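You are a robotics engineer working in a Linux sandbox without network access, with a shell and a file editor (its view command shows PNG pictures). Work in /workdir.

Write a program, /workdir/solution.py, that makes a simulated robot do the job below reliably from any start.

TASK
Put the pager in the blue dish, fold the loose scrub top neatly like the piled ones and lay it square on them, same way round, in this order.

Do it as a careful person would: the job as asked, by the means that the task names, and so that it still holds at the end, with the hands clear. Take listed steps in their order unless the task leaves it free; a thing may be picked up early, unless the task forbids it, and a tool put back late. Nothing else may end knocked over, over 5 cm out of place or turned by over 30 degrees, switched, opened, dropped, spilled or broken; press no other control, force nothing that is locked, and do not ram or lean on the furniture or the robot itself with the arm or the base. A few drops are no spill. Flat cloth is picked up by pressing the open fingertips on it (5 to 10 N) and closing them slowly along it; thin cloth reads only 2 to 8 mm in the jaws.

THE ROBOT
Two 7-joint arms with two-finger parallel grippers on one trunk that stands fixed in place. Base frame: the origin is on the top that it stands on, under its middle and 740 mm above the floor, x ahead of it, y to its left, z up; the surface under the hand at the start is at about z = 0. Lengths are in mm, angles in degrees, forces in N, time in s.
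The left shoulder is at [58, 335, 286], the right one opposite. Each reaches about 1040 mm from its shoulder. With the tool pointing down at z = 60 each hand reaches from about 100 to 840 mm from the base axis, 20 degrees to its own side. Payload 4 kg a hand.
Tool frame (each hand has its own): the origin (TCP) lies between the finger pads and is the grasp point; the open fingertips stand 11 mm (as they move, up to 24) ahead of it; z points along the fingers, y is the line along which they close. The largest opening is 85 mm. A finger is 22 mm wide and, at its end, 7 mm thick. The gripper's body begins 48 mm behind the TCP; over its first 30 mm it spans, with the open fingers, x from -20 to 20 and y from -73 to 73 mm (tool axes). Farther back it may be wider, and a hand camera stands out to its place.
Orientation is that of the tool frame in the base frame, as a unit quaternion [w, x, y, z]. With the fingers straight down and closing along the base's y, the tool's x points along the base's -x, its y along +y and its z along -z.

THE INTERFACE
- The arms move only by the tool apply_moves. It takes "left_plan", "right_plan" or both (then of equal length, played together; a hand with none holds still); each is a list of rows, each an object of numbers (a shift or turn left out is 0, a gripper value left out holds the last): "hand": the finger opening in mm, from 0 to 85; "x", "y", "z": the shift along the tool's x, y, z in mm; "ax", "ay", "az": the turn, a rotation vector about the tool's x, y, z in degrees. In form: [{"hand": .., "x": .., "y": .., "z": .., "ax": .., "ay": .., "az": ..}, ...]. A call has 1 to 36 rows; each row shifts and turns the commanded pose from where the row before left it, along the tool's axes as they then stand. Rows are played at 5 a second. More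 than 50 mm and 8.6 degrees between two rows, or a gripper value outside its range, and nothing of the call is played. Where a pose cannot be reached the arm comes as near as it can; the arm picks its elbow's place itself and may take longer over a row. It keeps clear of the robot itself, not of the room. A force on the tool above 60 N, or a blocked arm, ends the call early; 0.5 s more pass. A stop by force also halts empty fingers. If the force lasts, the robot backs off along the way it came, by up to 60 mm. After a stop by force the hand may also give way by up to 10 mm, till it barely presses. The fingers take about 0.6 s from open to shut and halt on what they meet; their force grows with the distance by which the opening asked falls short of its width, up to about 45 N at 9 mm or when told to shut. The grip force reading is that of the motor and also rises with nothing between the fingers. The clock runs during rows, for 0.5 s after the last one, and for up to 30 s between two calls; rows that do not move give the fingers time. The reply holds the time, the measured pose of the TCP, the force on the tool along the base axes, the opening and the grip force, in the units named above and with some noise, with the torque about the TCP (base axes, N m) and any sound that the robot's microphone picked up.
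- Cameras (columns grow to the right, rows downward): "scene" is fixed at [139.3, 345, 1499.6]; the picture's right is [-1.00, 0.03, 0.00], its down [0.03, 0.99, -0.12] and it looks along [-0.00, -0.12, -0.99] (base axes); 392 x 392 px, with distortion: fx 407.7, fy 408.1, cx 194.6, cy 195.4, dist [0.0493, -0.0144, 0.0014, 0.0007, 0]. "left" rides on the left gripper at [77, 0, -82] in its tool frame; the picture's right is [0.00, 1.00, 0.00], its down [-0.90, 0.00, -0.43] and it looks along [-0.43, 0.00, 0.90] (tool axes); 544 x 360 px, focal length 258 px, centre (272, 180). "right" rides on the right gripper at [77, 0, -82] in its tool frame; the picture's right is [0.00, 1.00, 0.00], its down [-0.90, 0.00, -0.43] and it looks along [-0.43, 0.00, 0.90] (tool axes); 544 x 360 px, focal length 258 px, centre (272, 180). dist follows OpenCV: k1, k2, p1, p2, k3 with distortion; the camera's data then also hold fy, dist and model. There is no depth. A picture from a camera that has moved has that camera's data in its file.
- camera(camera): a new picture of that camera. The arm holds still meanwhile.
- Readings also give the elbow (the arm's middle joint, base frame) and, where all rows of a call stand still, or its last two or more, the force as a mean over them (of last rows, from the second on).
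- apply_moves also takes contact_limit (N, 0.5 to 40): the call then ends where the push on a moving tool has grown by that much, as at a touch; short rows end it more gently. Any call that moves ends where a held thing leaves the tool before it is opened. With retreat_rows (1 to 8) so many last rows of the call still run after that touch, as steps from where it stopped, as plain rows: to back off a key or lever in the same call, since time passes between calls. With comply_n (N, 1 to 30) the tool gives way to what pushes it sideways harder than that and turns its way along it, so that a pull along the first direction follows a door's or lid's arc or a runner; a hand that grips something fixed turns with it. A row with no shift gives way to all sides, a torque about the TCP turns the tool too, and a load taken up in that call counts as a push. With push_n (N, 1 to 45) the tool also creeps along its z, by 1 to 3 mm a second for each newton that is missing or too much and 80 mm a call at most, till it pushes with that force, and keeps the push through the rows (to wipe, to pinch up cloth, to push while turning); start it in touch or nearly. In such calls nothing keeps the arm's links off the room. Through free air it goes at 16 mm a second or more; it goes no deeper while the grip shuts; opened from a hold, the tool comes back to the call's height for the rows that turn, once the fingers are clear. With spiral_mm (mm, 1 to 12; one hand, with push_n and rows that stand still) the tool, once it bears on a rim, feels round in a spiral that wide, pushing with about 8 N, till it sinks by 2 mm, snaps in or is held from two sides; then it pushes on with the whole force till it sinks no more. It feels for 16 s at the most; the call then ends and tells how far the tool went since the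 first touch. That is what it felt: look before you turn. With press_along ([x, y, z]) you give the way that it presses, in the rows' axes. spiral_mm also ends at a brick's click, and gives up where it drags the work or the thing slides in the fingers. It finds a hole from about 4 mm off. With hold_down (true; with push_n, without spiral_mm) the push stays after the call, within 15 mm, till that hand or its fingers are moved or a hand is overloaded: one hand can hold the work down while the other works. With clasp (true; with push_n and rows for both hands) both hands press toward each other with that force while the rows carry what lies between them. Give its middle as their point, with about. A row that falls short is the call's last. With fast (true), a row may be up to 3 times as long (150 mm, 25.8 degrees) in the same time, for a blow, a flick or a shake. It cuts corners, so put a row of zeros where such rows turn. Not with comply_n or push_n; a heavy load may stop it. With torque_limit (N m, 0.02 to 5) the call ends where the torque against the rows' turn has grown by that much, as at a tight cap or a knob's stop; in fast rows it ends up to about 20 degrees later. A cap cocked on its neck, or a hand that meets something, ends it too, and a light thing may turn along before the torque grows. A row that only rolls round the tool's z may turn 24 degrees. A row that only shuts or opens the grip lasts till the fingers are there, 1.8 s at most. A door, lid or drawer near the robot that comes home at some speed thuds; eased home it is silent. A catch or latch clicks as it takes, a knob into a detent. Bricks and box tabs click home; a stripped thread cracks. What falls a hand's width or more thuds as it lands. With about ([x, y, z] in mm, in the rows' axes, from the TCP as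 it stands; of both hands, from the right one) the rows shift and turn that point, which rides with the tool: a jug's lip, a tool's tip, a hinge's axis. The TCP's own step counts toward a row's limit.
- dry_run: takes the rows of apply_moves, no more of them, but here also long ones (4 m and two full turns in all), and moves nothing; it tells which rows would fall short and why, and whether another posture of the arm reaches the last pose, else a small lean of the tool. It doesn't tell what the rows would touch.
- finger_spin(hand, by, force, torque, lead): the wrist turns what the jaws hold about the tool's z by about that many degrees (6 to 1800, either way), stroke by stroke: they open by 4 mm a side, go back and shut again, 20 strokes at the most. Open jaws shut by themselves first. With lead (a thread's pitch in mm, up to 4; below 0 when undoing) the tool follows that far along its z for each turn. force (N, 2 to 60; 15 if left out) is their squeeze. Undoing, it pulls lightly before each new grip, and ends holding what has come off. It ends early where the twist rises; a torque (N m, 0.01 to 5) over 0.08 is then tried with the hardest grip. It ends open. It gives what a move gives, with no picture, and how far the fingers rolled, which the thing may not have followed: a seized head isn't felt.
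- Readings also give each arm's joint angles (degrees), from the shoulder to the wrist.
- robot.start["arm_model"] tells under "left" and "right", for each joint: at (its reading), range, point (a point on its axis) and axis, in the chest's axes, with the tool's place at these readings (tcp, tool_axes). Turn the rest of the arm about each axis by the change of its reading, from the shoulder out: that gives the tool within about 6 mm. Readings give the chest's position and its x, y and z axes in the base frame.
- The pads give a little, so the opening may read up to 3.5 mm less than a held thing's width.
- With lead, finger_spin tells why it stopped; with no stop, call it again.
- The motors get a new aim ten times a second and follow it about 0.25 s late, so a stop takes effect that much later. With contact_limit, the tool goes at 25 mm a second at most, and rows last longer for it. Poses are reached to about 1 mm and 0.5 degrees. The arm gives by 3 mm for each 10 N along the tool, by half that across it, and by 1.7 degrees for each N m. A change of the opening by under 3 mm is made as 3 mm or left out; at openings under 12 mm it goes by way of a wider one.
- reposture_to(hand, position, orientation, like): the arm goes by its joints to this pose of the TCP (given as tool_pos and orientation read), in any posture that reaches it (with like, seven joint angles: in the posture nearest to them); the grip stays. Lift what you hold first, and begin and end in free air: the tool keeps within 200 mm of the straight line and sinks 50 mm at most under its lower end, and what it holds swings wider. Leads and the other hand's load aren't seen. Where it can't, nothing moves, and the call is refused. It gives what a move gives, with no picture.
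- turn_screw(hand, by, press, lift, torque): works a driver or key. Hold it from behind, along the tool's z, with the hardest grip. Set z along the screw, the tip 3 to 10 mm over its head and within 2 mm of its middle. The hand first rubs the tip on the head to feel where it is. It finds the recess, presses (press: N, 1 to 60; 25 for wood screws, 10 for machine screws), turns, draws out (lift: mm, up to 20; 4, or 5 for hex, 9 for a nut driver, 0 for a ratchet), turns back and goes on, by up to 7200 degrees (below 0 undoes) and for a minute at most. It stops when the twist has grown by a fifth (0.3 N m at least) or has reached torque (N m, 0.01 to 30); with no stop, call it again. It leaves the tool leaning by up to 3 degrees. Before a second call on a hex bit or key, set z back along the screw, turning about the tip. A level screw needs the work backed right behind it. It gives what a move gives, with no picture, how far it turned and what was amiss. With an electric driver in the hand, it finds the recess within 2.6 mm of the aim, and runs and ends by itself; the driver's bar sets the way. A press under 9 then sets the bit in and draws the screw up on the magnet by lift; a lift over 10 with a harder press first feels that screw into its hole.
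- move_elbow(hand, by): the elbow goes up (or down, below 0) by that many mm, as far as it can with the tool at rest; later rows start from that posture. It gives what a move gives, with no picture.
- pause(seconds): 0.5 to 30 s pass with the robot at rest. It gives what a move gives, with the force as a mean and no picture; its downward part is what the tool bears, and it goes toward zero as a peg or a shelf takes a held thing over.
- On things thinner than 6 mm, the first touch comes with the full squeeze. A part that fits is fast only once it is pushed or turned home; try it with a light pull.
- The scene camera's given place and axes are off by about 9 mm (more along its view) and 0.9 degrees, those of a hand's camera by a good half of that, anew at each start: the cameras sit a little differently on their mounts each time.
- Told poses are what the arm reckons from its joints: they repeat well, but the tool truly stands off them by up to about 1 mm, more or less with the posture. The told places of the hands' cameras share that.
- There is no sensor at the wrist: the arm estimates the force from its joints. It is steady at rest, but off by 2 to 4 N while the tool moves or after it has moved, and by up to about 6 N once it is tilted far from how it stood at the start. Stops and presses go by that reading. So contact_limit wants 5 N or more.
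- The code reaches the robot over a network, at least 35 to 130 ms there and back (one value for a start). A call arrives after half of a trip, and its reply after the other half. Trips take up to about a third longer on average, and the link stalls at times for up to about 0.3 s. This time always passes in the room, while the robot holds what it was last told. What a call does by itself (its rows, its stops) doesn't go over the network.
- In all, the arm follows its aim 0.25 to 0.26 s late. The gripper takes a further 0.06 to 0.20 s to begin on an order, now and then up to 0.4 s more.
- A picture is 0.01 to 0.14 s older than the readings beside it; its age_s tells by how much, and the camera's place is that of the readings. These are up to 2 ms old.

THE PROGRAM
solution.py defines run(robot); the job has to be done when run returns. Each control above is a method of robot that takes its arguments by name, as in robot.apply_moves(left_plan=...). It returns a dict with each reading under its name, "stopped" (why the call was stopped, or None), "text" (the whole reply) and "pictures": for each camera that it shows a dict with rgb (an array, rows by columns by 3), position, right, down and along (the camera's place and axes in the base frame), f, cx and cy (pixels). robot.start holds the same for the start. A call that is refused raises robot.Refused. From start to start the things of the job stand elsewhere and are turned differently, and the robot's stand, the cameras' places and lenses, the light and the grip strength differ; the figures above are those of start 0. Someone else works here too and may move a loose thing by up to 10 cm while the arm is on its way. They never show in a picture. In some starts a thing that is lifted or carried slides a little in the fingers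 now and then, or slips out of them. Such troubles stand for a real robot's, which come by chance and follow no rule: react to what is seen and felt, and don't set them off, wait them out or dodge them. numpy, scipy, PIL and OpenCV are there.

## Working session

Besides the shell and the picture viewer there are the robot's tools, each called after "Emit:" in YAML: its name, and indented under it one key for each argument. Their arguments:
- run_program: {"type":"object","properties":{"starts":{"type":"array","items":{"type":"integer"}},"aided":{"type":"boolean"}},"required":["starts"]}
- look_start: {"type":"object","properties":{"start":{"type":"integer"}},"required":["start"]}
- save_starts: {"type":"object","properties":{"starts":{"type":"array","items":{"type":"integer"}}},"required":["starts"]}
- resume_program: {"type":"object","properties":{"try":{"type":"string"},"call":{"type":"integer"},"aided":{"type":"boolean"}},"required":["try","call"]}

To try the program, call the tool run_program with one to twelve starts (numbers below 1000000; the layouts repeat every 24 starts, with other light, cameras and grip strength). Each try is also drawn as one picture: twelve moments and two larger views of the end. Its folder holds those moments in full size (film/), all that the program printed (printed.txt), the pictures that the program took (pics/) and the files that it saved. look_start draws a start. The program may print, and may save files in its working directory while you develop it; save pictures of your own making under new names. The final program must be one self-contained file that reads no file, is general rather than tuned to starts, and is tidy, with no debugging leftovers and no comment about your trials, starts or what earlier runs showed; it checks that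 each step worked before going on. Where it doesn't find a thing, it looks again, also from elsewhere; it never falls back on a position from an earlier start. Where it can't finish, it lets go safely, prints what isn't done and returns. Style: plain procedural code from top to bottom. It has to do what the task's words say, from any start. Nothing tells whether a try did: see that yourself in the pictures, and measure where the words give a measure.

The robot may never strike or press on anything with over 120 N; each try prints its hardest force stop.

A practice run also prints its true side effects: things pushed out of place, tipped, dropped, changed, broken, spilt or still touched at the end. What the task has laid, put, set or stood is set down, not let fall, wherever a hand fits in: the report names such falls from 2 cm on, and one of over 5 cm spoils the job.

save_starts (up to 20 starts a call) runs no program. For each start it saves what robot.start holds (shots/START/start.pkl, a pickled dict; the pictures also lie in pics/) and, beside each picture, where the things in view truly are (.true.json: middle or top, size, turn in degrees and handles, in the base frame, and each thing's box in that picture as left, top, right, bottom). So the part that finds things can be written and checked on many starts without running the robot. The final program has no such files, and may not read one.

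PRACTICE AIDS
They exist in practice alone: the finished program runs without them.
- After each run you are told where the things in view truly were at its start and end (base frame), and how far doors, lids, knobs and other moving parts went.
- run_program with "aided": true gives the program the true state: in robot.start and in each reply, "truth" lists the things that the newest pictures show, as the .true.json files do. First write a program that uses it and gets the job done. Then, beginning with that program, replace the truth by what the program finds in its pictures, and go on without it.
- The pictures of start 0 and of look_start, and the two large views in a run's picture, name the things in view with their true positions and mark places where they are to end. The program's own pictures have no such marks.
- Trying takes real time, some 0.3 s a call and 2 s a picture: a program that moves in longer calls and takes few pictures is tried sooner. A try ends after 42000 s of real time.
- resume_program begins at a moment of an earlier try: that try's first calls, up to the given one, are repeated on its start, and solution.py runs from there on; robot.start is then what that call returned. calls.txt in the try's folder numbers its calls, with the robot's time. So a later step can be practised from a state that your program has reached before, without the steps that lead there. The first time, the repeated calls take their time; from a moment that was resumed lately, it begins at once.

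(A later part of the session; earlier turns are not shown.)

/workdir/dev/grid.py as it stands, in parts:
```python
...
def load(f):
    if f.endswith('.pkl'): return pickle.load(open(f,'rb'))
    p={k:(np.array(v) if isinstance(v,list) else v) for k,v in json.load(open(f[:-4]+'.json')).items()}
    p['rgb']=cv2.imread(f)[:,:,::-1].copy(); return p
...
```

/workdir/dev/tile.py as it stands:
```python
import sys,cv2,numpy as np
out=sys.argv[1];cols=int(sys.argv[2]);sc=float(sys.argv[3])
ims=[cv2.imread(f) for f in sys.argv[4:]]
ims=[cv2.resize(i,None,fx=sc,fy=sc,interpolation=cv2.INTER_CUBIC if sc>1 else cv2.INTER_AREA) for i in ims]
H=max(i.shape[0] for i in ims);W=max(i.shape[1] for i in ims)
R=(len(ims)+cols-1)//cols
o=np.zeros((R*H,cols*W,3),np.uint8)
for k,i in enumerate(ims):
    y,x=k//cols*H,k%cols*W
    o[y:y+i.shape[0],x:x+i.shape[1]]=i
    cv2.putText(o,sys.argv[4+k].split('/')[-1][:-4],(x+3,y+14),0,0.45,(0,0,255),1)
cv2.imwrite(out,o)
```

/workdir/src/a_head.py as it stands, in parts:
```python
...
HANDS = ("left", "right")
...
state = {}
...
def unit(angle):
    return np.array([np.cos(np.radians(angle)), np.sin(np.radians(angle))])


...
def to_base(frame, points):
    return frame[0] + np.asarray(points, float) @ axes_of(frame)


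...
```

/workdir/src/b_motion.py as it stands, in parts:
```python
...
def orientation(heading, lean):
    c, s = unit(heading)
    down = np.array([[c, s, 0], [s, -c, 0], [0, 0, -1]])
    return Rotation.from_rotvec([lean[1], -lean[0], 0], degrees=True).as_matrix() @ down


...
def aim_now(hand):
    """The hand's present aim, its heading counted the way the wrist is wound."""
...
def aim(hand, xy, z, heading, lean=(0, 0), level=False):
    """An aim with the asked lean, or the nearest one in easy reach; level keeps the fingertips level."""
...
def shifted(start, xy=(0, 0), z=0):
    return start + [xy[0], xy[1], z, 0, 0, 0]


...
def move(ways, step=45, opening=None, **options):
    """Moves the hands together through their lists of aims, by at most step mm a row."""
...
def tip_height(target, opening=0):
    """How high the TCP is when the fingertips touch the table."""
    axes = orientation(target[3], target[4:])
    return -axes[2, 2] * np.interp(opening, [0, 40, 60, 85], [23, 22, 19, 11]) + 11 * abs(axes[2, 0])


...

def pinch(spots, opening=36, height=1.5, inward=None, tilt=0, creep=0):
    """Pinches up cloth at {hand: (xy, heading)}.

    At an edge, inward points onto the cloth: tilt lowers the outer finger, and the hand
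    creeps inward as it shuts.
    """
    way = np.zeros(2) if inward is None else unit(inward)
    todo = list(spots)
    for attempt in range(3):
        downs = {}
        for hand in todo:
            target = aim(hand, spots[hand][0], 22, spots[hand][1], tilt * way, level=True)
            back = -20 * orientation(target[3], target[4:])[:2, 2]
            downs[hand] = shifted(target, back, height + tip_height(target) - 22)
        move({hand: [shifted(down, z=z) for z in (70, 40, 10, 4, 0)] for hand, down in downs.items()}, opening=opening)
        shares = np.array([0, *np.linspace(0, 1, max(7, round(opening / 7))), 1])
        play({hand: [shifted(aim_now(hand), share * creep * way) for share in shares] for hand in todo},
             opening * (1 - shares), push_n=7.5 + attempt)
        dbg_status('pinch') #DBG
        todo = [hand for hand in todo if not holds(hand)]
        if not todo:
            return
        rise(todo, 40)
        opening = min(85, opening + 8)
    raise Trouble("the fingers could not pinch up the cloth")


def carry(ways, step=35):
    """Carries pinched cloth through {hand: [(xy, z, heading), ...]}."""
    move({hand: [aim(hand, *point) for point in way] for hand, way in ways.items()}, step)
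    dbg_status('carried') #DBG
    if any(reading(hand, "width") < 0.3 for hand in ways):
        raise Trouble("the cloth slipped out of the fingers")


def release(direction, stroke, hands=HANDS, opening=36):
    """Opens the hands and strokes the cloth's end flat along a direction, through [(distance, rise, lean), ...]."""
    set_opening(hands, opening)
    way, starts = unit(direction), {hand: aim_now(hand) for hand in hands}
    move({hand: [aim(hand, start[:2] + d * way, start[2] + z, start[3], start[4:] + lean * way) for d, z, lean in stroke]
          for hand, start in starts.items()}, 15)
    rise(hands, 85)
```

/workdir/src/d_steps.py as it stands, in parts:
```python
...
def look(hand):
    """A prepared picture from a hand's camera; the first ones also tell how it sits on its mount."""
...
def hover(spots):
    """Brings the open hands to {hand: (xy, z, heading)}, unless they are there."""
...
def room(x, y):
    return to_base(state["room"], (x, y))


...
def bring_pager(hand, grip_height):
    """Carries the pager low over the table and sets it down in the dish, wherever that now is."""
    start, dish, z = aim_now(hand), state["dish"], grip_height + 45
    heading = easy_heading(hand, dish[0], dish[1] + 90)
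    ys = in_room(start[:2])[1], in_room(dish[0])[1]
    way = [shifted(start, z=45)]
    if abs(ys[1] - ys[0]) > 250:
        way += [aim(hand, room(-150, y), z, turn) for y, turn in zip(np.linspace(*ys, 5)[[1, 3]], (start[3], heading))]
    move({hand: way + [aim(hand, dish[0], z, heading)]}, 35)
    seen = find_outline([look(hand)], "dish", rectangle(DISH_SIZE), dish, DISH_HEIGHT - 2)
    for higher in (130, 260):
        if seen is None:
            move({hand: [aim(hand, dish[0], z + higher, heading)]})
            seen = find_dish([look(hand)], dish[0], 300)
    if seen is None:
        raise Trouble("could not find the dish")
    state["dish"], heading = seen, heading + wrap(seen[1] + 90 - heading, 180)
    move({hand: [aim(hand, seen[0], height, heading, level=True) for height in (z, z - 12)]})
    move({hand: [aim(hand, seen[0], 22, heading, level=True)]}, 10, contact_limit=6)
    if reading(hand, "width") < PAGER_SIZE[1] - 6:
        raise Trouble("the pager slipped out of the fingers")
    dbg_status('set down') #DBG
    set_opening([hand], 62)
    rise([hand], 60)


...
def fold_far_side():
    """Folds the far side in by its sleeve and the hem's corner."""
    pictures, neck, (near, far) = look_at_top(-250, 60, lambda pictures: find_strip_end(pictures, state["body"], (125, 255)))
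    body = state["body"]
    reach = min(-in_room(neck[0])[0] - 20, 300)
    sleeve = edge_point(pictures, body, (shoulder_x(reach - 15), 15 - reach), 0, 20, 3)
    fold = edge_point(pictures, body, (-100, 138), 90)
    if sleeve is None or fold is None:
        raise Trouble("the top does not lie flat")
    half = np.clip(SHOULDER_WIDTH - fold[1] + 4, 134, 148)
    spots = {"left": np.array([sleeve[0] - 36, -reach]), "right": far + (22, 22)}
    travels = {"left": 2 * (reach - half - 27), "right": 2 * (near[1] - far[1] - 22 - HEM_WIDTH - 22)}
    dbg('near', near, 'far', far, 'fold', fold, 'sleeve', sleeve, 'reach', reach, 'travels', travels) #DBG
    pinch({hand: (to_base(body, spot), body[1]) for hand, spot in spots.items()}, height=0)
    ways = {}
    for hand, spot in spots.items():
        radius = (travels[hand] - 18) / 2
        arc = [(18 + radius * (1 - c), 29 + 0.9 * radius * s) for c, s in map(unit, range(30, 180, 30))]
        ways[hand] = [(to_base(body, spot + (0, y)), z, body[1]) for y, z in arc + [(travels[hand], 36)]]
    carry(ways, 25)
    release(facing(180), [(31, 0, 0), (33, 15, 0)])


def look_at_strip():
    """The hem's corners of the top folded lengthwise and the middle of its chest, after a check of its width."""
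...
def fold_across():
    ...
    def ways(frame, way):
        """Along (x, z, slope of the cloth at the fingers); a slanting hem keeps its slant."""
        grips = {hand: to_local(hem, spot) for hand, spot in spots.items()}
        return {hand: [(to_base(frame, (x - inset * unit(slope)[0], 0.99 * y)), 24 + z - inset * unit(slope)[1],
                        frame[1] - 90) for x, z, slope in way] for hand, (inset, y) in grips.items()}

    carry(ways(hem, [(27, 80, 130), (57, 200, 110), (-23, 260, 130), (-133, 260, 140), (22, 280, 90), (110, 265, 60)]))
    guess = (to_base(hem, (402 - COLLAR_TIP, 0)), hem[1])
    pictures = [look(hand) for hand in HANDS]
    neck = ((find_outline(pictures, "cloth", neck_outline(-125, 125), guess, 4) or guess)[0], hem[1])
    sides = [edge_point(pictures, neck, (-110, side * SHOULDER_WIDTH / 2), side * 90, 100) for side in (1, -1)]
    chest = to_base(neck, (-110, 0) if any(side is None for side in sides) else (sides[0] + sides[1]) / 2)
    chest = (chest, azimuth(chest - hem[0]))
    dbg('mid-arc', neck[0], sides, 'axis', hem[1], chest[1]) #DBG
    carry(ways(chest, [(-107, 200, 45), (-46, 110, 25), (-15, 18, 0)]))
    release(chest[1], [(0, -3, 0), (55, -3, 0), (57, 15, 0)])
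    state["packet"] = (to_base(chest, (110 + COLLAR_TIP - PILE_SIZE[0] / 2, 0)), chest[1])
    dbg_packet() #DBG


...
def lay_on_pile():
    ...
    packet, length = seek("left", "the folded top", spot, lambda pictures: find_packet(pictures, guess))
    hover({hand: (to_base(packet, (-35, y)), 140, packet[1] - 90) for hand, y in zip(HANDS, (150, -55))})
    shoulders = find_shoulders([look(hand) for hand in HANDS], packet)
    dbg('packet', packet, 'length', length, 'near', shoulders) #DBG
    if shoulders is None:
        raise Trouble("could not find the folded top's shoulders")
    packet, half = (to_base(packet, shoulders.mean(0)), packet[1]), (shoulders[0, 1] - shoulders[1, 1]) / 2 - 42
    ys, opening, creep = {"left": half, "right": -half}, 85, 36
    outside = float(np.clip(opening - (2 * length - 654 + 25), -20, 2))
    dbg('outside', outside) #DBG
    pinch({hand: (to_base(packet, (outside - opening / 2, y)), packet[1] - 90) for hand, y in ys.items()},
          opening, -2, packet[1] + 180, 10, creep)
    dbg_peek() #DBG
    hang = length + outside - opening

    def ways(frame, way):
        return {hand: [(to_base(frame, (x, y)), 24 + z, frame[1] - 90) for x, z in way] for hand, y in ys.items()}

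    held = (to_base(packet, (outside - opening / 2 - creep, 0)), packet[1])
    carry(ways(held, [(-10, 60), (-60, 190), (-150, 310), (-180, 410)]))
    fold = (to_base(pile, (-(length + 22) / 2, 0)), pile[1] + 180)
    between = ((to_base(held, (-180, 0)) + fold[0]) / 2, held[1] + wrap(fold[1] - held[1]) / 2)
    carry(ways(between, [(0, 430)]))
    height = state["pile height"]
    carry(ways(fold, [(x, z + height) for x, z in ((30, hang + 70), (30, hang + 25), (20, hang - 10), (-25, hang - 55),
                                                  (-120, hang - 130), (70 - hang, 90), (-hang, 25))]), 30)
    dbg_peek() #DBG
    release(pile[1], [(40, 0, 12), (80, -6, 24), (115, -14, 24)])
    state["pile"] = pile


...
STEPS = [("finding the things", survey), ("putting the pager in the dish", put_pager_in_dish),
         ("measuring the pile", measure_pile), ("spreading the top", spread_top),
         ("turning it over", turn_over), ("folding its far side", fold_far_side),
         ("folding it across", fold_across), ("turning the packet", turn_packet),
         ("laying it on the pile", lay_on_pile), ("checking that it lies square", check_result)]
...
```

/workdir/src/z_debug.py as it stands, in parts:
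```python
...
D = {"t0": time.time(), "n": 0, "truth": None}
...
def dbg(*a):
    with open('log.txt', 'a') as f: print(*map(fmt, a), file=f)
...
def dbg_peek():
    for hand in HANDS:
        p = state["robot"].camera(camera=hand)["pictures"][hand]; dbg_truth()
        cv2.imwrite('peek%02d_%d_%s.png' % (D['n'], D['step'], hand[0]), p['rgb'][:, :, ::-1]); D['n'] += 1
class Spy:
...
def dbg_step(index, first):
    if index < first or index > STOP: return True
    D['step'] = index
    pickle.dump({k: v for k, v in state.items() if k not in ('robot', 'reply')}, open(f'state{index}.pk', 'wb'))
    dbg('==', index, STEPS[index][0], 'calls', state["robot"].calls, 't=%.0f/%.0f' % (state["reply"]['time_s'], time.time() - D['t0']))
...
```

View /workdir/dev/t1.png

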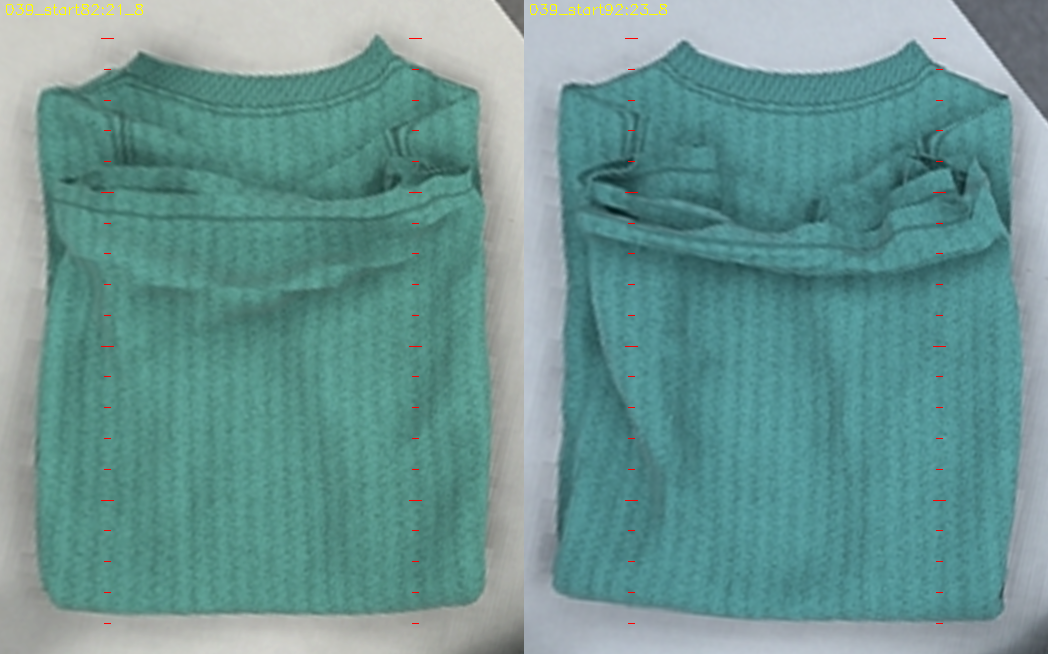

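View /workdir/dev/t2.png

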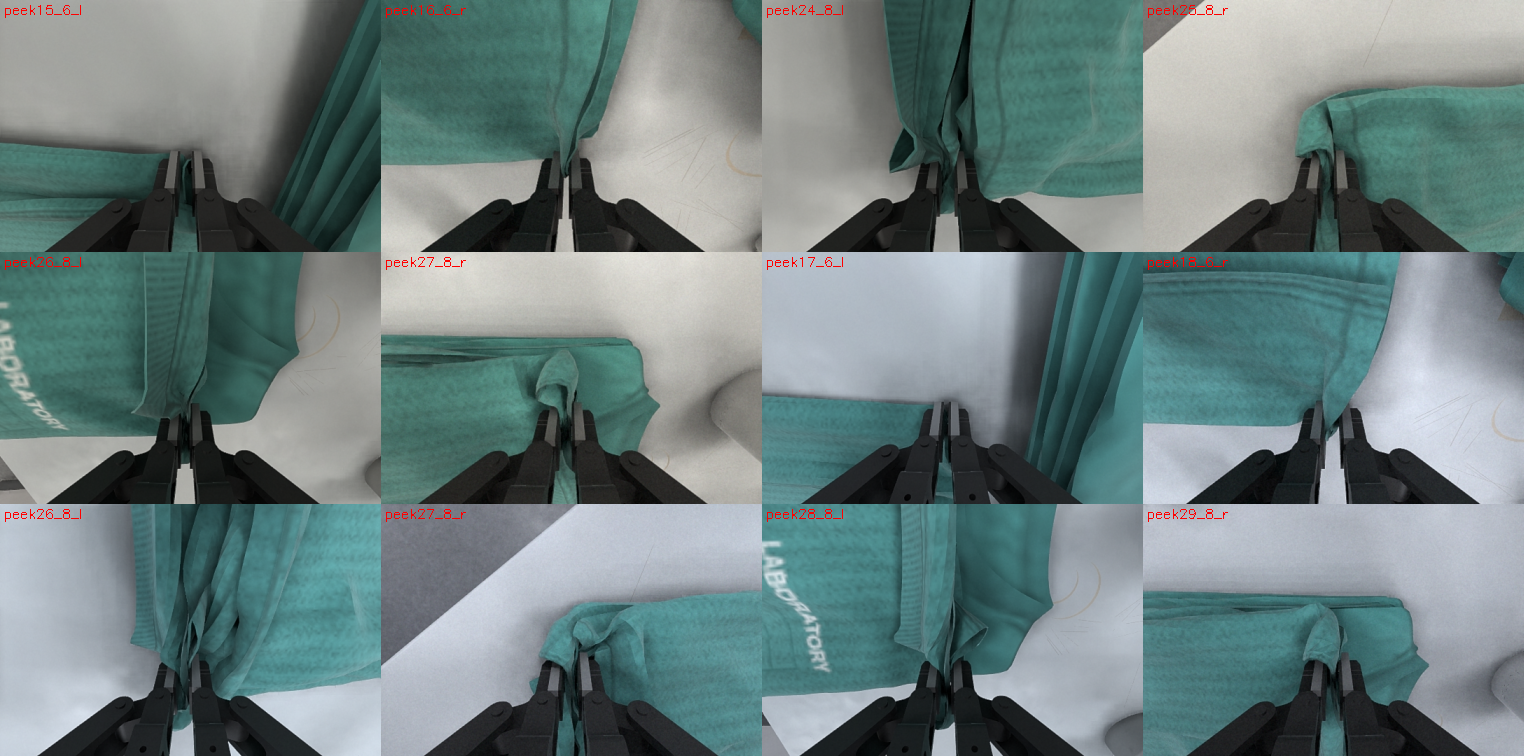

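```bash
cd /workdir; head -24 runs/039_start92/log.txt | grep -v mount | cut -c1-200; grep TRUE runs/039_start92/log.txt | tail -5; ls runs/039_start92/pics | tail -5; python3 - <<'E'
import json,glob
for r in ['039_start82','039_start92','028_start49','028_start54']:
    f=sorted(glob.glob(f'/workdir/runs/{r}/pics/*.true.json'))
    print(r,len(f))
    if f:
        for t in json.load(open(f[-1])):
            print('  ',t)
E
cat shots/0/pics/000_scene.true.json 2>/dev/null | head -c 1800
```

```text
== 0 finding the things calls 0 t=0/0
   TRUE H- (528 398 2) H+ (353 -66 2) T+ (368 -54 5) T- (234 306 9) neck (468 317 6) top 48
survey {edge: ((606 2) 0.2), pile: ((403 -304) 180.8), top: ((476 313) 2.9), dish: ((209 617) 21.8), pager: ((119 -28) 85.5)}
== 1 putting the pager in the dish calls 6 t=11/14
  pager [115.1 -30.9] 87 0.84
  outline dish moved [-1.2  3.4] -0.1 share 0.78
   STOPPED stopped in row 3 (left hand): the force on the tool changed by as much as was asked; the c
  set down t=39/41 STOP |l [207, 620, 38] w45.9 F[0, 0, -1] j3=26 |r [389, -486, 350] w85.1 F[0, -1, 0] j3=38
  pager [209.7 613.5] 291 0.83
  in dish [24.  40.2]
== 2 measuring the pile calls 23 t=43/45
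pile [ 398.7 -295.6] 181.1
   STOPPED stopped in row 9 (right hand): the force on the tool changed by as much as was asked; the 
  pile height 57.5 t=54/54 STOP |l [206, 619, 220] w85.1 F[0, 1, 0] j3=46 |r [399, -297, 68] w85.1 F[1, -1, 0] j3=13
gap 684 hem y 38
== 3 spreading the top calls 28 t=55/57
   TRUE H- (365 1 268) H+ (256 6 277) T+ (367 162 5) T- (413 176 16) neck (323 278 2) top 289
   TRUE H- (518 144 18) H+ (408 237 22) T+ (454 122 5) T- (500 107 9) neck (490 241 2) top 44
   TRUE H- (506 132 16) H+ (387 225 41) T+ (453 122 5) T- (497 106 6) neck (454 202 6) top 46
   TRUE H- (312 -392 96) H+ (289 -230 93) T+ (371 -339 80) T- (345 -393 67) neck (333 -303 88) top 122
   TRUE H- (288 -392 65) H+ (278 -246 61) T+ (372 -339 81) T- (346 -393 72) neck (248 -308 61) top 102
121_left.png
122_right.json
122_right.png
130_right.json
130_right.png
039_start82 0
039_start92 0
028_start49 0
028_start54 0
{"time_s": 0.0, "things": [{"name": "pager", "centre": [153.0, -58.0, 10.0], "size": [72.0, 46.0, 20.0], "yaw": 83.0, "tilt": 0, "foot_top_z": [0.0, 20.0], "box": [186, 122, 199, 143]}, {"name": "dish", "top": [181.0, 627.0, 4.0], "size": [104.0, 144.0], "yaw": 62.0}, {"name": "teal scrub top", "centre": [327.0, 241.0, 7.0], "corners": [[579.0, 374.0, 2.0], [238.0, 491.0, 24.0], [125.0, 44.0, 10.0], [368.0, -84.0, 3.0]], "top_z": 48.0, "own_corners": [[579.0, 374.0, 2.0], [370.0, -76.0, 2.0], [387.0, -66.0, 5.0], [279.0, 303.0, 9.0]], "lies_open": 0.49, "neck": [513.0, 298.0, 6.0], "box": [78, 132, 201, 273]}, {"name": "blue dish", "centre": [181.0, 627.0, 13.0], "size": [110.0, 150.0, 25.0], "yaw": 62.0, "tilt": 0, "foot_top_z": [0.0, 25.0], "box": [165, 300, 217, 348]}, {"name": "folded teal scrub top", "centre": [349.0, -310.0, 49.0], "size": [286.0, 372.0, 20.0], "yaw":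 95.0, "tilt": 0, "foot_top_z": [39.0, 59.0], "box": [86, 26, 188, 103]}, {"name": "folded teal scrub top", "centre": [340.0, -312.0, 29.0], "size": [286.0, 372.0, 20.0], "yaw": 96.0, "tilt": 0, "foot_top_z": [16.0, 41.0], "box": [115, 44, 189, 108]}, {"name": "folded teal scrub top", "centre": [334.0, -316.0, 9.0], "size": [286.0, 372.0, 20.0], "yaw": 93.0, "tilt": 0, "foot_top_z": [-4.0, 22.0], "box": [141, 45, 189, 105]}]}
```

```bash
cd /workdir; sed -n 1,24p runs/039_start92/calls.txt | cut -c1-220
```

```text
1 5.6 s apply_moves
2 5.7 s camera
3 5.9 s camera
4 11.2 s apply_moves
5 11.3 s camera
6 11.4 s camera
7 16.5 s apply_moves
8 19.9 s apply_moves
9 19.9 s camera
10 21.4 s apply_moves
11 23.2 s apply_moves
12 24.9 s apply_moves
13 32.7 s apply_moves
14 36.1 s apply_moves
15 36.1 s camera
16 37.2 s apply_moves
17 38.8 s apply_moves
18 40.0 s apply_moves
19 41.0 s apply_moves
20 42.0 s apply_moves
21 42.1 s camera
22 43.4 s apply_moves
23 43.4 s camera
24 47.5 s apply_moves
```

View /workdir/runs/039_start92/film.png

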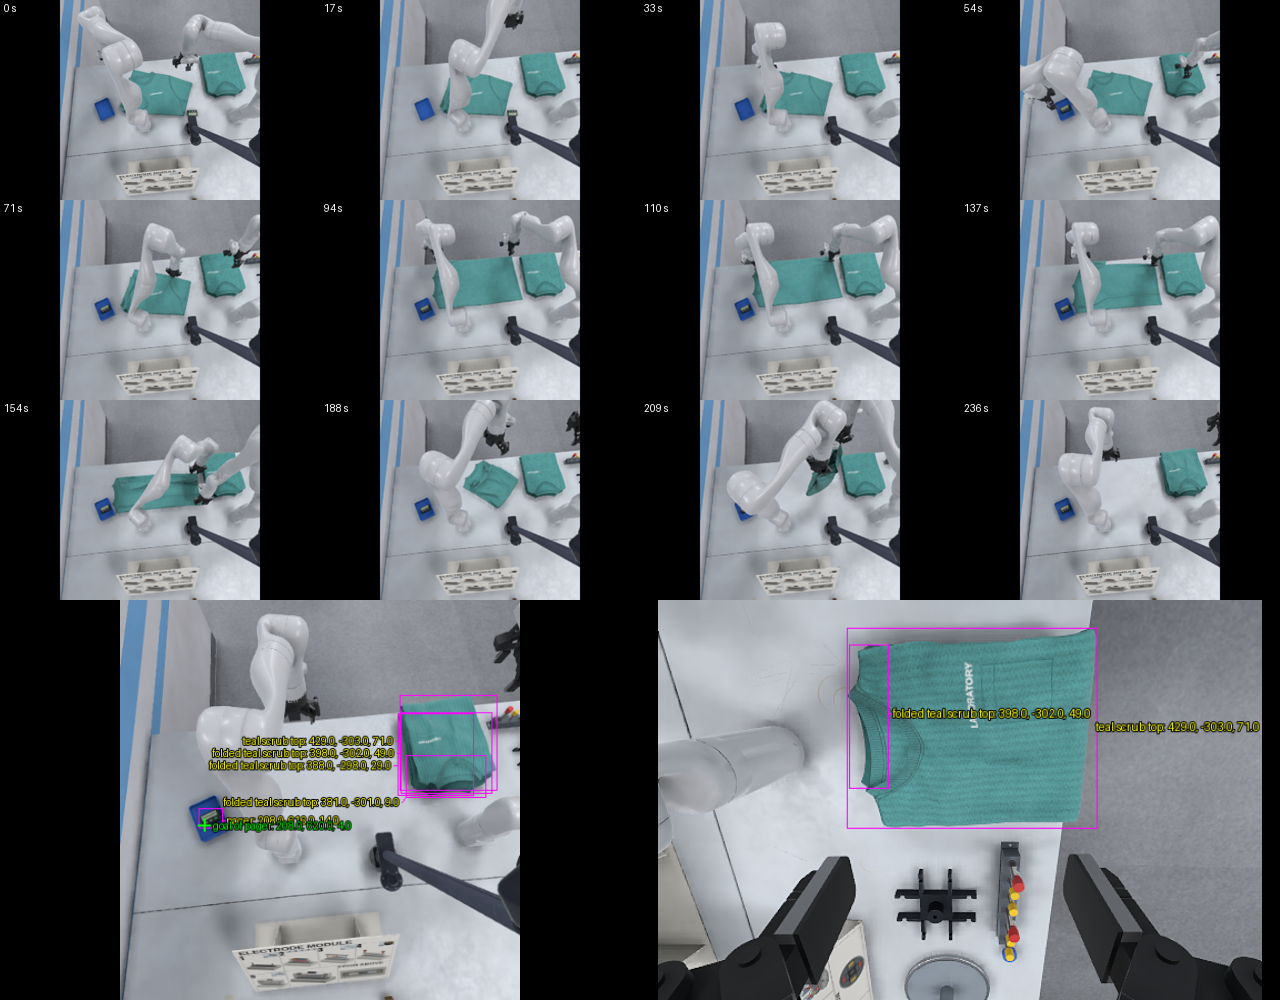

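```bash
cd /workdir
for r in 028_start49 028_start54 026_start72 026_start29; do echo $r $(ls runs/$r | grep "look.*_[68]_" | tr '\n' ' '); done; cat dev/off.py
```

```text
028_start49 look15_6_l.pkl look16_6_r.pkl look19_6_l.pkl look20_6_r.pkl look21_6_l.pkl look22_8_r.pkl look23_8_r.pkl look24_8_l.pkl look25_8_l.pkl look26_8_r.pkl
028_start54 look15_6_l.pkl look16_6_r.pkl look19_6_l.pkl look20_6_r.pkl look21_6_l.pkl look22_8_r.pkl look23_8_r.pkl look24_8_l.pkl look25_8_l.pkl look26_8_r.pkl
026_start72 look15_6_l.pkl look16_6_r.pkl look19_6_l.pkl look20_6_r.pkl look21_6_l.pkl look22_8_r.pkl look23_8_r.pkl look24_8_l.pkl look25_8_l.pkl look26_8_r.pkl
026_start29 look15_6_l.pkl look16_6_r.pkl look19_6_l.pkl look20_6_r.pkl look21_6_l.pkl look22_8_r.pkl look23_8_r.pkl look24_8_l.pkl look25_8_l.pkl look26_8_r.pkl
"""offline helpers: load saved pictures through the program's own vision"""
import sys,json,glob,pickle,numpy as np,cv2,os
np.set_printoptions(precision=1,suppress=True,linewidth=200)
for f in sorted(glob.glob('/workdir/src/[a-z]_*.py')): exec(compile(open(f).read(),f,'exec'))
TC=np.array([[0,1,0],[-.9026,0,-.4305],[-.4305,0,.9026]]).T
def raw(f):
    if f.endswith('.pkl'): return pickle.load(open(f,'rb'))
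    p={k:(np.array(v) if isinstance(v,list) else v) for k,v in json.load(open(f[:-4]+'.json')).items()}
    p['rgb']=cv2.imread(f)[:,:,::-1].copy(); return p
def cam_axes(p): return np.stack([p['right'],p['down'],p['along']],1)
def mount(start,hand):
    p=start['pictures'][hand]; q=start[hand+'_orientation']; R=Rotation.from_quat([*q[1:],q[0]]).as_matrix()
    return R.T@(p['position']-np.array(start[hand+'_tool_pos'])),R.T@cam_axes(p)
def tool_of(p,m=(np.array([77,0,-82.]),TC)):
    R=cam_axes(p)@np.linalg.inv(m[1]); return p['position']-R@m[0],R
SURVEYS=[192,29,30,32,34,36,38,46,75,39,40,43]
def survey_pics(s,fix=True):
    out=[]
    for n in ('004_left','005_right'):
        p=raw(f'/workdir/runs/021_start{s}/pics/{n}.png'); pose=tool_of(p); p0=raw(f'/workdir/runs/021_start{s}/pics/000{n[3:]}.png'); e=mount_error(p0,tool_of(p0),85.2); e2=mount_error(p,pose,85.2)
        q=prepare(p,pose,85.2,e if fix else np.zeros(4)); q['e']=e; q['e2']=e2; q['pose']=pose; out.append(q)
    return out
def truth(s):
    D={}
    for f in glob.glob(f'/workdir/shots/{s%24}/pics/*.true.json'):
        T=json.load(open(f)); T=T if isinstance(T,list) else T.get('things',T)
        for t in T: D[t['name']+(str(int(t['centre'][2])) if t['name'].startswith('folded') else '')]=t
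    return D
def dbg(*a): print(*map(fmt,a))
def lookpic(f):
    p,pose,w,E=pickle.load(open(f,'rb')); return prepare(p,pose,w,np.median(E,0) if E else np.zeros(4))
```

```bash
cd /workdir; RES=1.0 python3 dev/packview.py 028_start49:21_6 028_start49:24_8 028_start54:21_6 028_start54:24_8 2>&1 | tail -1; cp dev/t.png dev/t1.png;  RES=1.0 python3 dev/packview.py 026_start72:21_6 026_start72:24_8 026_start29:21_6 026_start29:24_8 2>&1 | tail -1; python3 -c "
import cv2,numpy as np
cv2.imwrite('dev/t.png',np.vstack([cv2.imread('dev/t1.png'),cv2.imread('dev/t.png')]))"
```

```text
 [   3.5 -143.5]]
 [   7.5 -146.5]]
```

View /workdir/dev/t.png

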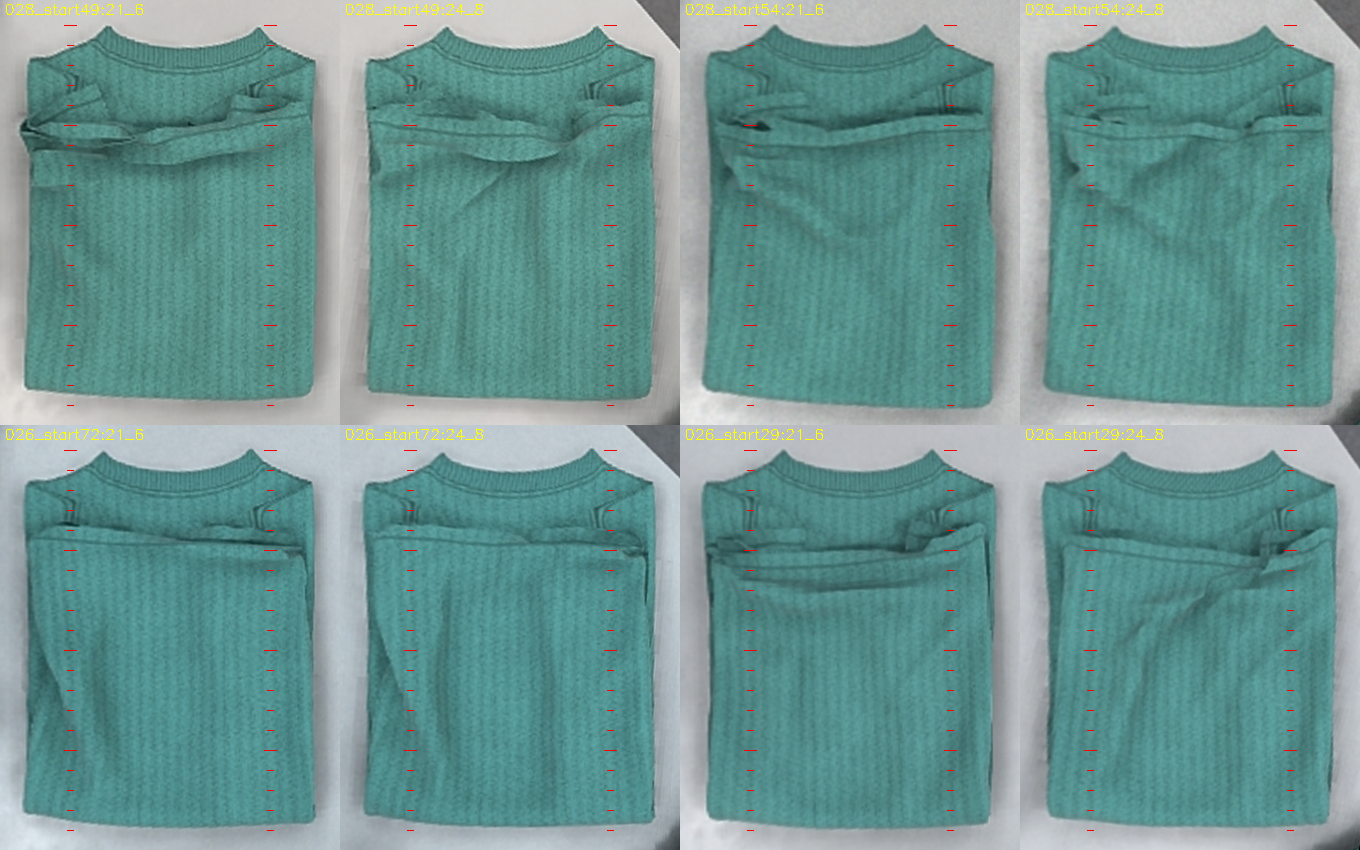

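```bash
cd /workdir; cat dev/exp.sh; cat dev/x_rel3.py; sed -n 60,78p runs/039_start92/calls.txt | tr '\n' ';'
```

```text
#!/bin/bash
# exp.sh file : sources + experiment file -> solution.py
cd /workdir; cat src/[a-z]_*.py "$1" > solution.py; python3 -m py_compile solution.py && echo built

def variant():
    n = int(open('/workdir/dev/counter').read()); open('/workdir/dev/counter', 'w').write(str(n + 1)); return n
def quick_end():
    dbg_step(9, 0); pile = state["pile"]
    hover({"left": (room(-200, 400), 300, facing(0)), "right": over_pile()}); look("right")
def run(robot):
    state.update(pickle.load(open('/workdir/runs/028_start54/state9.pk', 'rb')))
    state["robot"] = Spy(robot); state["reply"] = robot.pause(seconds=0.5); D['step'] = 8
    pile = state["pile"]; v = variant(); dbg('variant', v)
    now = {h: aim_now(h) for h in HANDS}; u = unit(pile[1])
    def go(way, step=15):
        move({h: [aim(h, now[h][:2] + d * u, now[h][2] + z, now[h][3], now[h][4:] + l * u) for d, z, l in way] for h in HANDS}, step); dbg_status('go')
    set_opening(HANDS, 36)
    go([[(0, -2, 0), (94, -14, 0), (125, -14, 0), (127, 15, 0)],
        [(0, 12, 0), (50, 12, 0), (90, -6, 0), (120, -10, 0), (122, 15, 0)],
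        [(0, 0, 0), (40, 0, 12), (80, -6, 24), (115, -14, 24), (117, 15, 24)],
        [(0, 0, 0), (0, 50, 0)]][v])
    rise(HANDS, 70); quick_end()
60 145.0 s apply_moves;61 146.0 s apply_moves;62 147.4 s apply_moves;63 147.5 s camera;64 147.6 s camera;65 151.1 s apply_moves;66 153.8 s apply_moves;67 161.4 s apply_moves;68 161.4 s camera;69 161.5 s camera;70 166.6 s apply_moves;71 166.6 s camera;72 166.8 s camera;73 169.4 s apply_moves;74 170.6 s apply_moves;75 172.6 s apply_moves;76 173.7 s apply_moves;77 176.8 s apply_moves;78 178.3 s apply_moves;
```

```bash
cd /workdir; cat > dev/x_hem.py <<'E'

def variant():
    n = int(open('/workdir/dev/counter').read()); open('/workdir/dev/counter', 'w').write(str(n + 1)); return n
def run(robot):
    state.update(pickle.load(open('/workdir/runs/039_start92/state7.pk', 'rb')))
    state["robot"] = Spy(robot); state["reply"] = robot.pause(seconds=0.5); D['step'] = 6
    v = variant(); dbg('variant', v); u = unit(88.18)
    ends = {"left": np.array([447., 147]), "right": np.array([190., 152])}
    way = [[(-115, 190), (-65, 85), (-40, 32), (-15, 18)],
           [(-107, 200), (-46, 110), (-15, 18)],
           [(-115, 190), (-65, 85), (-40, 32), (-15, 18)]][v]
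    carry({h: [(ends[h] + (x + 15) * u, 24 + z, -1.8) for x, z in way] for h in HANDS})
    dbg_peek()
    release(88.18, [[(0, -3, 0), (55, -3, 0), (57, 15, 0)],
                    [(0, 0, 0), (30, -2, 12), (70, -8, 24)],
                    [(0, 0, 0), (30, -2, 12), (70, -8, 24)]][v])
    dbg_step(7, 0); D['step'] = 6
    hover({"right": (room(-400, 50), 300, -20), "left": (state["packet"][0], 440, state["packet"][1] - 90)}); D['n'] = 21; look("left")
E
echo 0 > dev/counter; dev/exp.sh dev/x_hem.py
```

```text
built
```

Emit:
resume_program:
  try: "039_start92"
  call: 72
  aided: true

```text
start 92: the program ran to its end; ended at 178 s after 9 calls; force stops 0; side effects: none; picture: runs/040_start92/film.png
truly, at the start (base frame, mm): pager middle [114.0, -29.0, 10.0], turned 87.0 degrees; dish top [208.0, 620.0, 4.0], turned 112.0 degrees; teal scrub top middle [287.0, 248.0, 7.0], its own corners (two of the hem, then the upper outer ends) [[528.0, 398.0, 2.0], [353.0, -66.0, 2.0], [368.0, -54.0, 5.0], [234.0, 306.0, 9.0]], the middle of its top edge [468.0, 317.0, 6.0], 49% lying open; folded teal scrub top middle [398.0, -302.0, 49.0], turned 90.0 degrees; blue dish middle [208.0, 620.0, 13.0], turned 112.0 degrees; folded teal scrub top middle [388.0, -298.0, 29.0], turned 91.0 degrees; folded teal scrub top middle [381.0, -301.0, 9.0], turned 89.0 degrees
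truly, at the end (base frame, mm): pager middle [208.0, 616.0, 14.0], turned -68.0 degrees; dish top [208.0, 620.0, 4.0], turned 112.0 degrees; teal scrub top middle [322.0, 84.0, 11.0], its own corners (two of the hem, then the upper outer ends) [[382.0, 183.0, 24.0], [246.0, 196.0, 33.0], [367.0, 163.0, 5.0], [412.0, 179.0, 9.0]], the middle of its top edge [322.0, 278.0, 2.0], 31% lying open; folded teal scrub top middle [398.0, -302.0, 49.0], turned 90.0 degrees; folded teal scrub top middle [388.0, -298.0, 29.0], turned 91.0 degrees; folded teal scrub top middle [381.0, -301.0, 9.0], turned 89.0 degrees
```

Emit:
resume_program:
  try: "039_start92"
  call: 72
  aided: true

```text
start 92: the program ran to its end; ended at 178 s after 9 calls; force stops 0; side effects: none; picture: runs/041_start92/film.png
truly, at the start (base frame, mm): pager middle [114.0, -29.0, 10.0], turned 87.0 degrees; dish top [208.0, 620.0, 4.0], turned 112.0 degrees; teal scrub top middle [287.0, 248.0, 7.0], its own corners (two of the hem, then the upper outer ends) [[528.0, 398.0, 2.0], [353.0, -66.0, 2.0], [368.0, -54.0, 5.0], [234.0, 306.0, 9.0]], the middle of its top edge [468.0, 317.0, 6.0], 49% lying open; folded teal scrub top middle [398.0, -302.0, 49.0], turned 90.0 degrees; blue dish middle [208.0, 620.0, 13.0], turned 112.0 degrees; folded teal scrub top middle [388.0, -298.0, 29.0], turned 91.0 degrees; folded teal scrub top middle [381.0, -301.0, 9.0], turned 89.0 degrees
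truly, at the end (base frame, mm): pager middle [208.0, 616.0, 14.0], turned -68.0 degrees; dish top [208.0, 620.0, 4.0], turned 112.0 degrees; teal scrub top middle [328.0, 150.0, 11.0], its own corners (two of the hem, then the upper outer ends) [[387.0, 275.0, 25.0], [252.0, 282.0, 14.0], [367.0, 231.0, 5.0], [410.0, 252.0, 9.0]], the middle of its top edge [314.0, 341.0, 2.0], 31% lying open; folded teal scrub top middle [398.0, -302.0, 49.0], turned 90.0 degrees; folded teal scrub top middle [388.0, -298.0, 29.0], turned 91.0 degrees; folded teal scrub top middle [381.0, -301.0, 9.0], turned 89.0 degrees
```

Emit:
resume_program:
  try: "039_start92"
  call: 72
  aided: true

```text
start 92: the program ran to its end; ended at 178 s after 9 calls; force stops 0; side effects: none; picture: runs/042_start92/film.png
truly, at the start (base frame, mm): pager middle [114.0, -29.0, 10.0], turned 87.0 degrees; dish top [208.0, 620.0, 4.0], turned 112.0 degrees; teal scrub top middle [287.0, 248.0, 7.0], its own corners (two of the hem, then the upper outer ends) [[528.0, 398.0, 2.0], [353.0, -66.0, 2.0], [368.0, -54.0, 5.0], [234.0, 306.0, 9.0]], the middle of its top edge [468.0, 317.0, 6.0], 49% lying open; folded teal scrub top middle [398.0, -302.0, 49.0], turned 90.0 degrees; blue dish middle [208.0, 620.0, 13.0], turned 112.0 degrees; folded teal scrub top middle [388.0, -298.0, 29.0], turned 91.0 degrees; folded teal scrub top middle [381.0, -301.0, 9.0], turned 89.0 degrees
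truly, at the end (base frame, mm): pager middle [208.0, 616.0, 14.0], turned -68.0 degrees; dish top [208.0, 620.0, 4.0], turned 112.0 degrees; teal scrub top middle [323.0, 112.0, 11.0], its own corners (two of the hem, then the upper outer ends) [[375.0, 215.0, 17.0], [252.0, 249.0, 10.0], [367.0, 190.0, 5.0], [412.0, 207.0, 9.0]], the middle of its top edge [323.0, 305.0, 2.0], 31% lying open; folded teal scrub top middle [398.0, -302.0, 49.0], turned 90.0 degrees; folded teal scrub top middle [388.0, -298.0, 29.0], turned 91.0 degrees; folded teal scrub top middle [381.0, -301.0, 9.0], turned 89.0 degrees
```

```bash
cd /workdir; grep -h "variant\|carried" runs/04[012]_start92/log.txt; RES=0.8 python3 dev/packview.py 040_start92:21_6 041_start92:21_6 042_start92:21_6 2>&1 | grep "packet\|Err"; cp dev/t.png dev/t1.png;  python3 dev/tile.py dev/t2.png 4 0.58 runs/04[01]_start92/peek*.png; python3 -c "
import cv2,numpy as np
a,b=cv2.imread('dev/t1.png'),cv2.imread('dev/t2.png'); b=cv2.resize(b,(a.shape[1],b.shape[0]))
cv2.imwrite('dev/t.png',np.vstack([a,b]))"
```

```text
variant 0
  carried t=170/1159  |l [446, 147, 43] w3.6 F[-1, -1, 0] j3=-4 |r [189, 153, 42] w4.5 F[1, -2, 2] j3=15
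variant 1
  carried t=170/40  |l [446, 148, 42] w3.6 F[-1, -1, 0] j3=-3 |r [189, 152, 43] w4.5 F[0, -2, 2] j3=15
variant 2
  carried t=170/39  |l [446, 148, 42] w3.6 F[-1, -1, 0] j3=-4 |r [189, 153, 42] w4.5 F[1, -2, 2] j3=16
  packet L 379 W 294 291 [[   5.5  147.5]
  packet L 371 W 294 290 [[   5.5  148.5]
  packet L 378 W 294 290 [[   4.5  145.5]
```

View /workdir/dev/t.png

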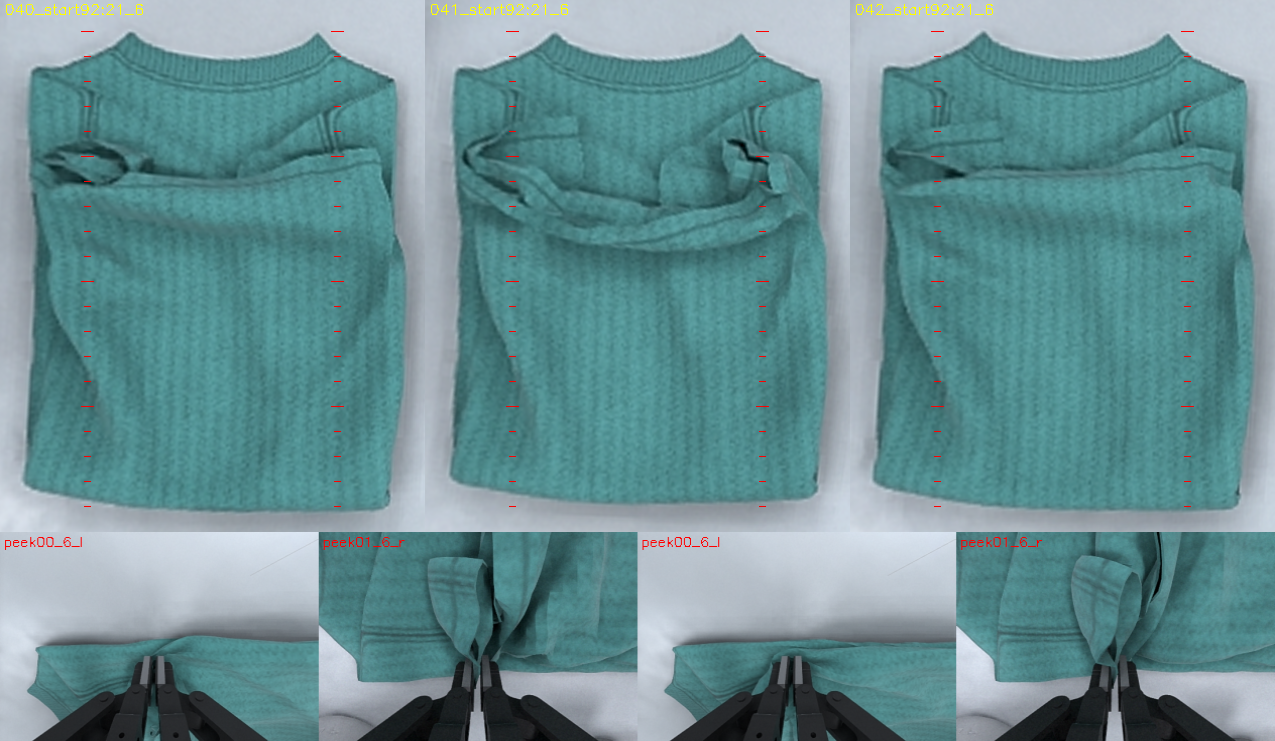

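```bash
cd /workdir
python3 - <<'E'
import re
p='src/b_motion.py'; s=open(p).read()
s=s.replace('''def pinch(spots, opening=36, height=1.5, inward=None, tilt=0, creep=0):
    """Pinches up cloth at {hand: (xy, heading)}.

    At an edge, inward points onto the cloth: tilt lowers the outer finger, and the hand
    creeps inward as it shuts.
    """''','''def pinch(spots, opening=36, height=1.5, inward=None, tilt=0, creep=0, sweep=0):
    """Pinches up cloth at {hand: (xy, heading)}.

    At an edge, inward points onto the cloth: tilt lowers the outer finger, which first sweeps
    the edge inward with the inner one in the air, and the hand creeps inward as it shuts.
    """''')
s=s.replace('''        downs = {}
        for hand in todo:
            target = aim(hand, spots[hand][0], 22, spots[hand][1], tilt * way, level=True)
            back = -20 * orientation(target[3], target[4:])[:2, 2]
            downs[hand] = shifted(target, back, height + tip_height(target) - 22)
        move({hand: [shifted(down, z=z) for z in (70, 40, 10, 4, 0)] for hand, down in downs.items()}, opening=opening)
''','''        ways = {}
        for hand in todo:
            target = aim(hand, spots[hand][0], 22, spots[hand][1], tilt * way, level=True)
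            down = shifted(target, -20 * orientation(target[3], target[4:])[:2, 2], height + tip_height(target) - 22)
            steep = down + [*(-3 * way), 5, 0, *(9 * way)] if sweep else down
            ways[hand] = [shifted(steep, -sweep * way, z) for z in (70, 40, 10, 4, 0)]
            if sweep:
                ways[hand] += [shifted(steep, -share * sweep * way) for share in (0.75, 0.5, 0.25, 0)] + [down]
        move(ways, opening=opening)
''')
open(p,'w').write(s)
p='src/d_steps.py'; s=open(p).read()
s=s.replace("[(-107, 200, 45), (-46, 110, 25), (-15, 18, 0)]","[(-115, 190, 45), (-60, 85, 25), (-32, 32, 10), (-5, 18, 0)]")
s=s.replace('''    outside = float(np.clip(opening - (2 * length - 654 + 25), -20, 2))
    dbg('outside', outside) #DBG
    pinch({hand: (to_base(packet, (outside - opening / 2, y)), packet[1] - 90) for hand, y in ys.items()},
          opening, -2, packet[1] + 180, 10, creep)
    dbg_peek() #DBG
    hang = length + outside - opening
''','''    hem = 2 * length - 640
    inside = float(np.clip(hem + 35 - opening, 5, 30))
    dbg('inside', inside) #DBG
    pinch({hand: (to_base(packet, (-inside - opening / 2, y)), packet[1] - 90) for hand, y in ys.items()},
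          opening, -2, packet[1] + 180, 10, creep, inside + 8)
    dbg_peek() #DBG
    hang = length - inside - opening
''')
s=s.replace("held = (to_base(packet, (outside - opening / 2 - creep, 0)), packet[1])","held = (to_base(packet, (-inside - opening / 2 - creep, 0)), packet[1])")
s=s.replace("fold = (to_base(pile, (-(length + 22) / 2, 0)), pile[1] + 180)","fold = (to_base(pile, (-(length + 6) / 2, 0)), pile[1] + 180)")
s=s.replace("release(pile[1], [(40, 0, 12), (80, -6, 24), (115, -14, 24)])","release(pile[1], [(40, 0, 12), (80 + inside, -6, 24), (115 + inside, -14, 24)])")
s=s.replace('''    move({hand: [aim(hand, seen[0], 22, heading, level=True)]}, 10, contact_limit=6)
''','''    for limit in (6, 8):
        move({hand: [aim(hand, seen[0], 22, heading, level=True)]}, 10, contact_limit=limit)
        if aim_now(hand)[2] < grip_height + 9:
            break
''')
open(p,'w').write(s)
E
cat > dev/x_hem2.py <<'E'

def run(robot):
    state.update(pickle.load(open('/workdir/runs/039_start92/state7.pk', 'rb')))
    state["robot"] = Spy(robot); state["reply"] = robot.pause(seconds=0.5); D['step'] = 6
    u = unit(88.18)
    ends = {"left": np.array([447., 147]), "right": np.array([190., 152])}
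    way = [(-115, 190), (-60, 85), (-32, 32), (-5, 18)]
    carry({h: [(ends[h] + (x + 15) * u, 24 + z, -1.8) for x, z in way] for h in HANDS})
    release(88.18, [(0, -3, 0), (55, -3, 0), (57, 15, 0)])
    for index in (7, 8, 9):
        dbg_step(index, 0)
        try: STEPS[index][1]()
        except Trouble as t: print(t); return
E
dev/exp.sh dev/x_hem2.py
```

```text
built
```

Emit:
resume_program:
  try: "039_start92"
  call: 72
  aided: true

```text
start 92: the program ran to its end; ended at 217 s after 26 calls; force stops 0; side effects: none; picture: runs/043_start92/film.png
truly, at the start (base frame, mm): pager middle [114.0, -29.0, 10.0], turned 87.0 degrees; dish top [208.0, 620.0, 4.0], turned 112.0 degrees; teal scrub top middle [287.0, 248.0, 7.0], its own corners (two of the hem, then the upper outer ends) [[528.0, 398.0, 2.0], [353.0, -66.0, 2.0], [368.0, -54.0, 5.0], [234.0, 306.0, 9.0]], the middle of its top edge [468.0, 317.0, 6.0], 49% lying open; folded teal scrub top middle [398.0, -302.0, 49.0], turned 90.0 degrees; blue dish middle [208.0, 620.0, 13.0], turned 112.0 degrees; folded teal scrub top middle [388.0, -298.0, 29.0], turned 91.0 degrees; folded teal scrub top middle [381.0, -301.0, 9.0], turned 89.0 degrees
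truly, at the end (base frame, mm): pager middle [208.0, 616.0, 14.0], turned -68.0 degrees; dish top [208.0, 620.0, 4.0], turned 112.0 degrees; teal scrub top middle [341.0, 93.0, 11.0], its own corners (two of the hem, then the upper outer ends) [[434.0, 125.0, 15.0], [348.0, 249.0, 10.0], [421.0, 136.0, 5.0], [471.0, 123.0, 9.0]], the middle of its top edge [442.0, 257.0, 2.0], 32% lying open; blue dish middle [208.0, 620.0, 13.0], turned 112.0 degrees; folded teal scrub top middle [388.0, -298.0, 29.0], turned 91.0 degrees; folded teal scrub top middle [398.0, -302.0, 49.0], turned 90.0 degrees
the fingers could not pinch up the cloth
```

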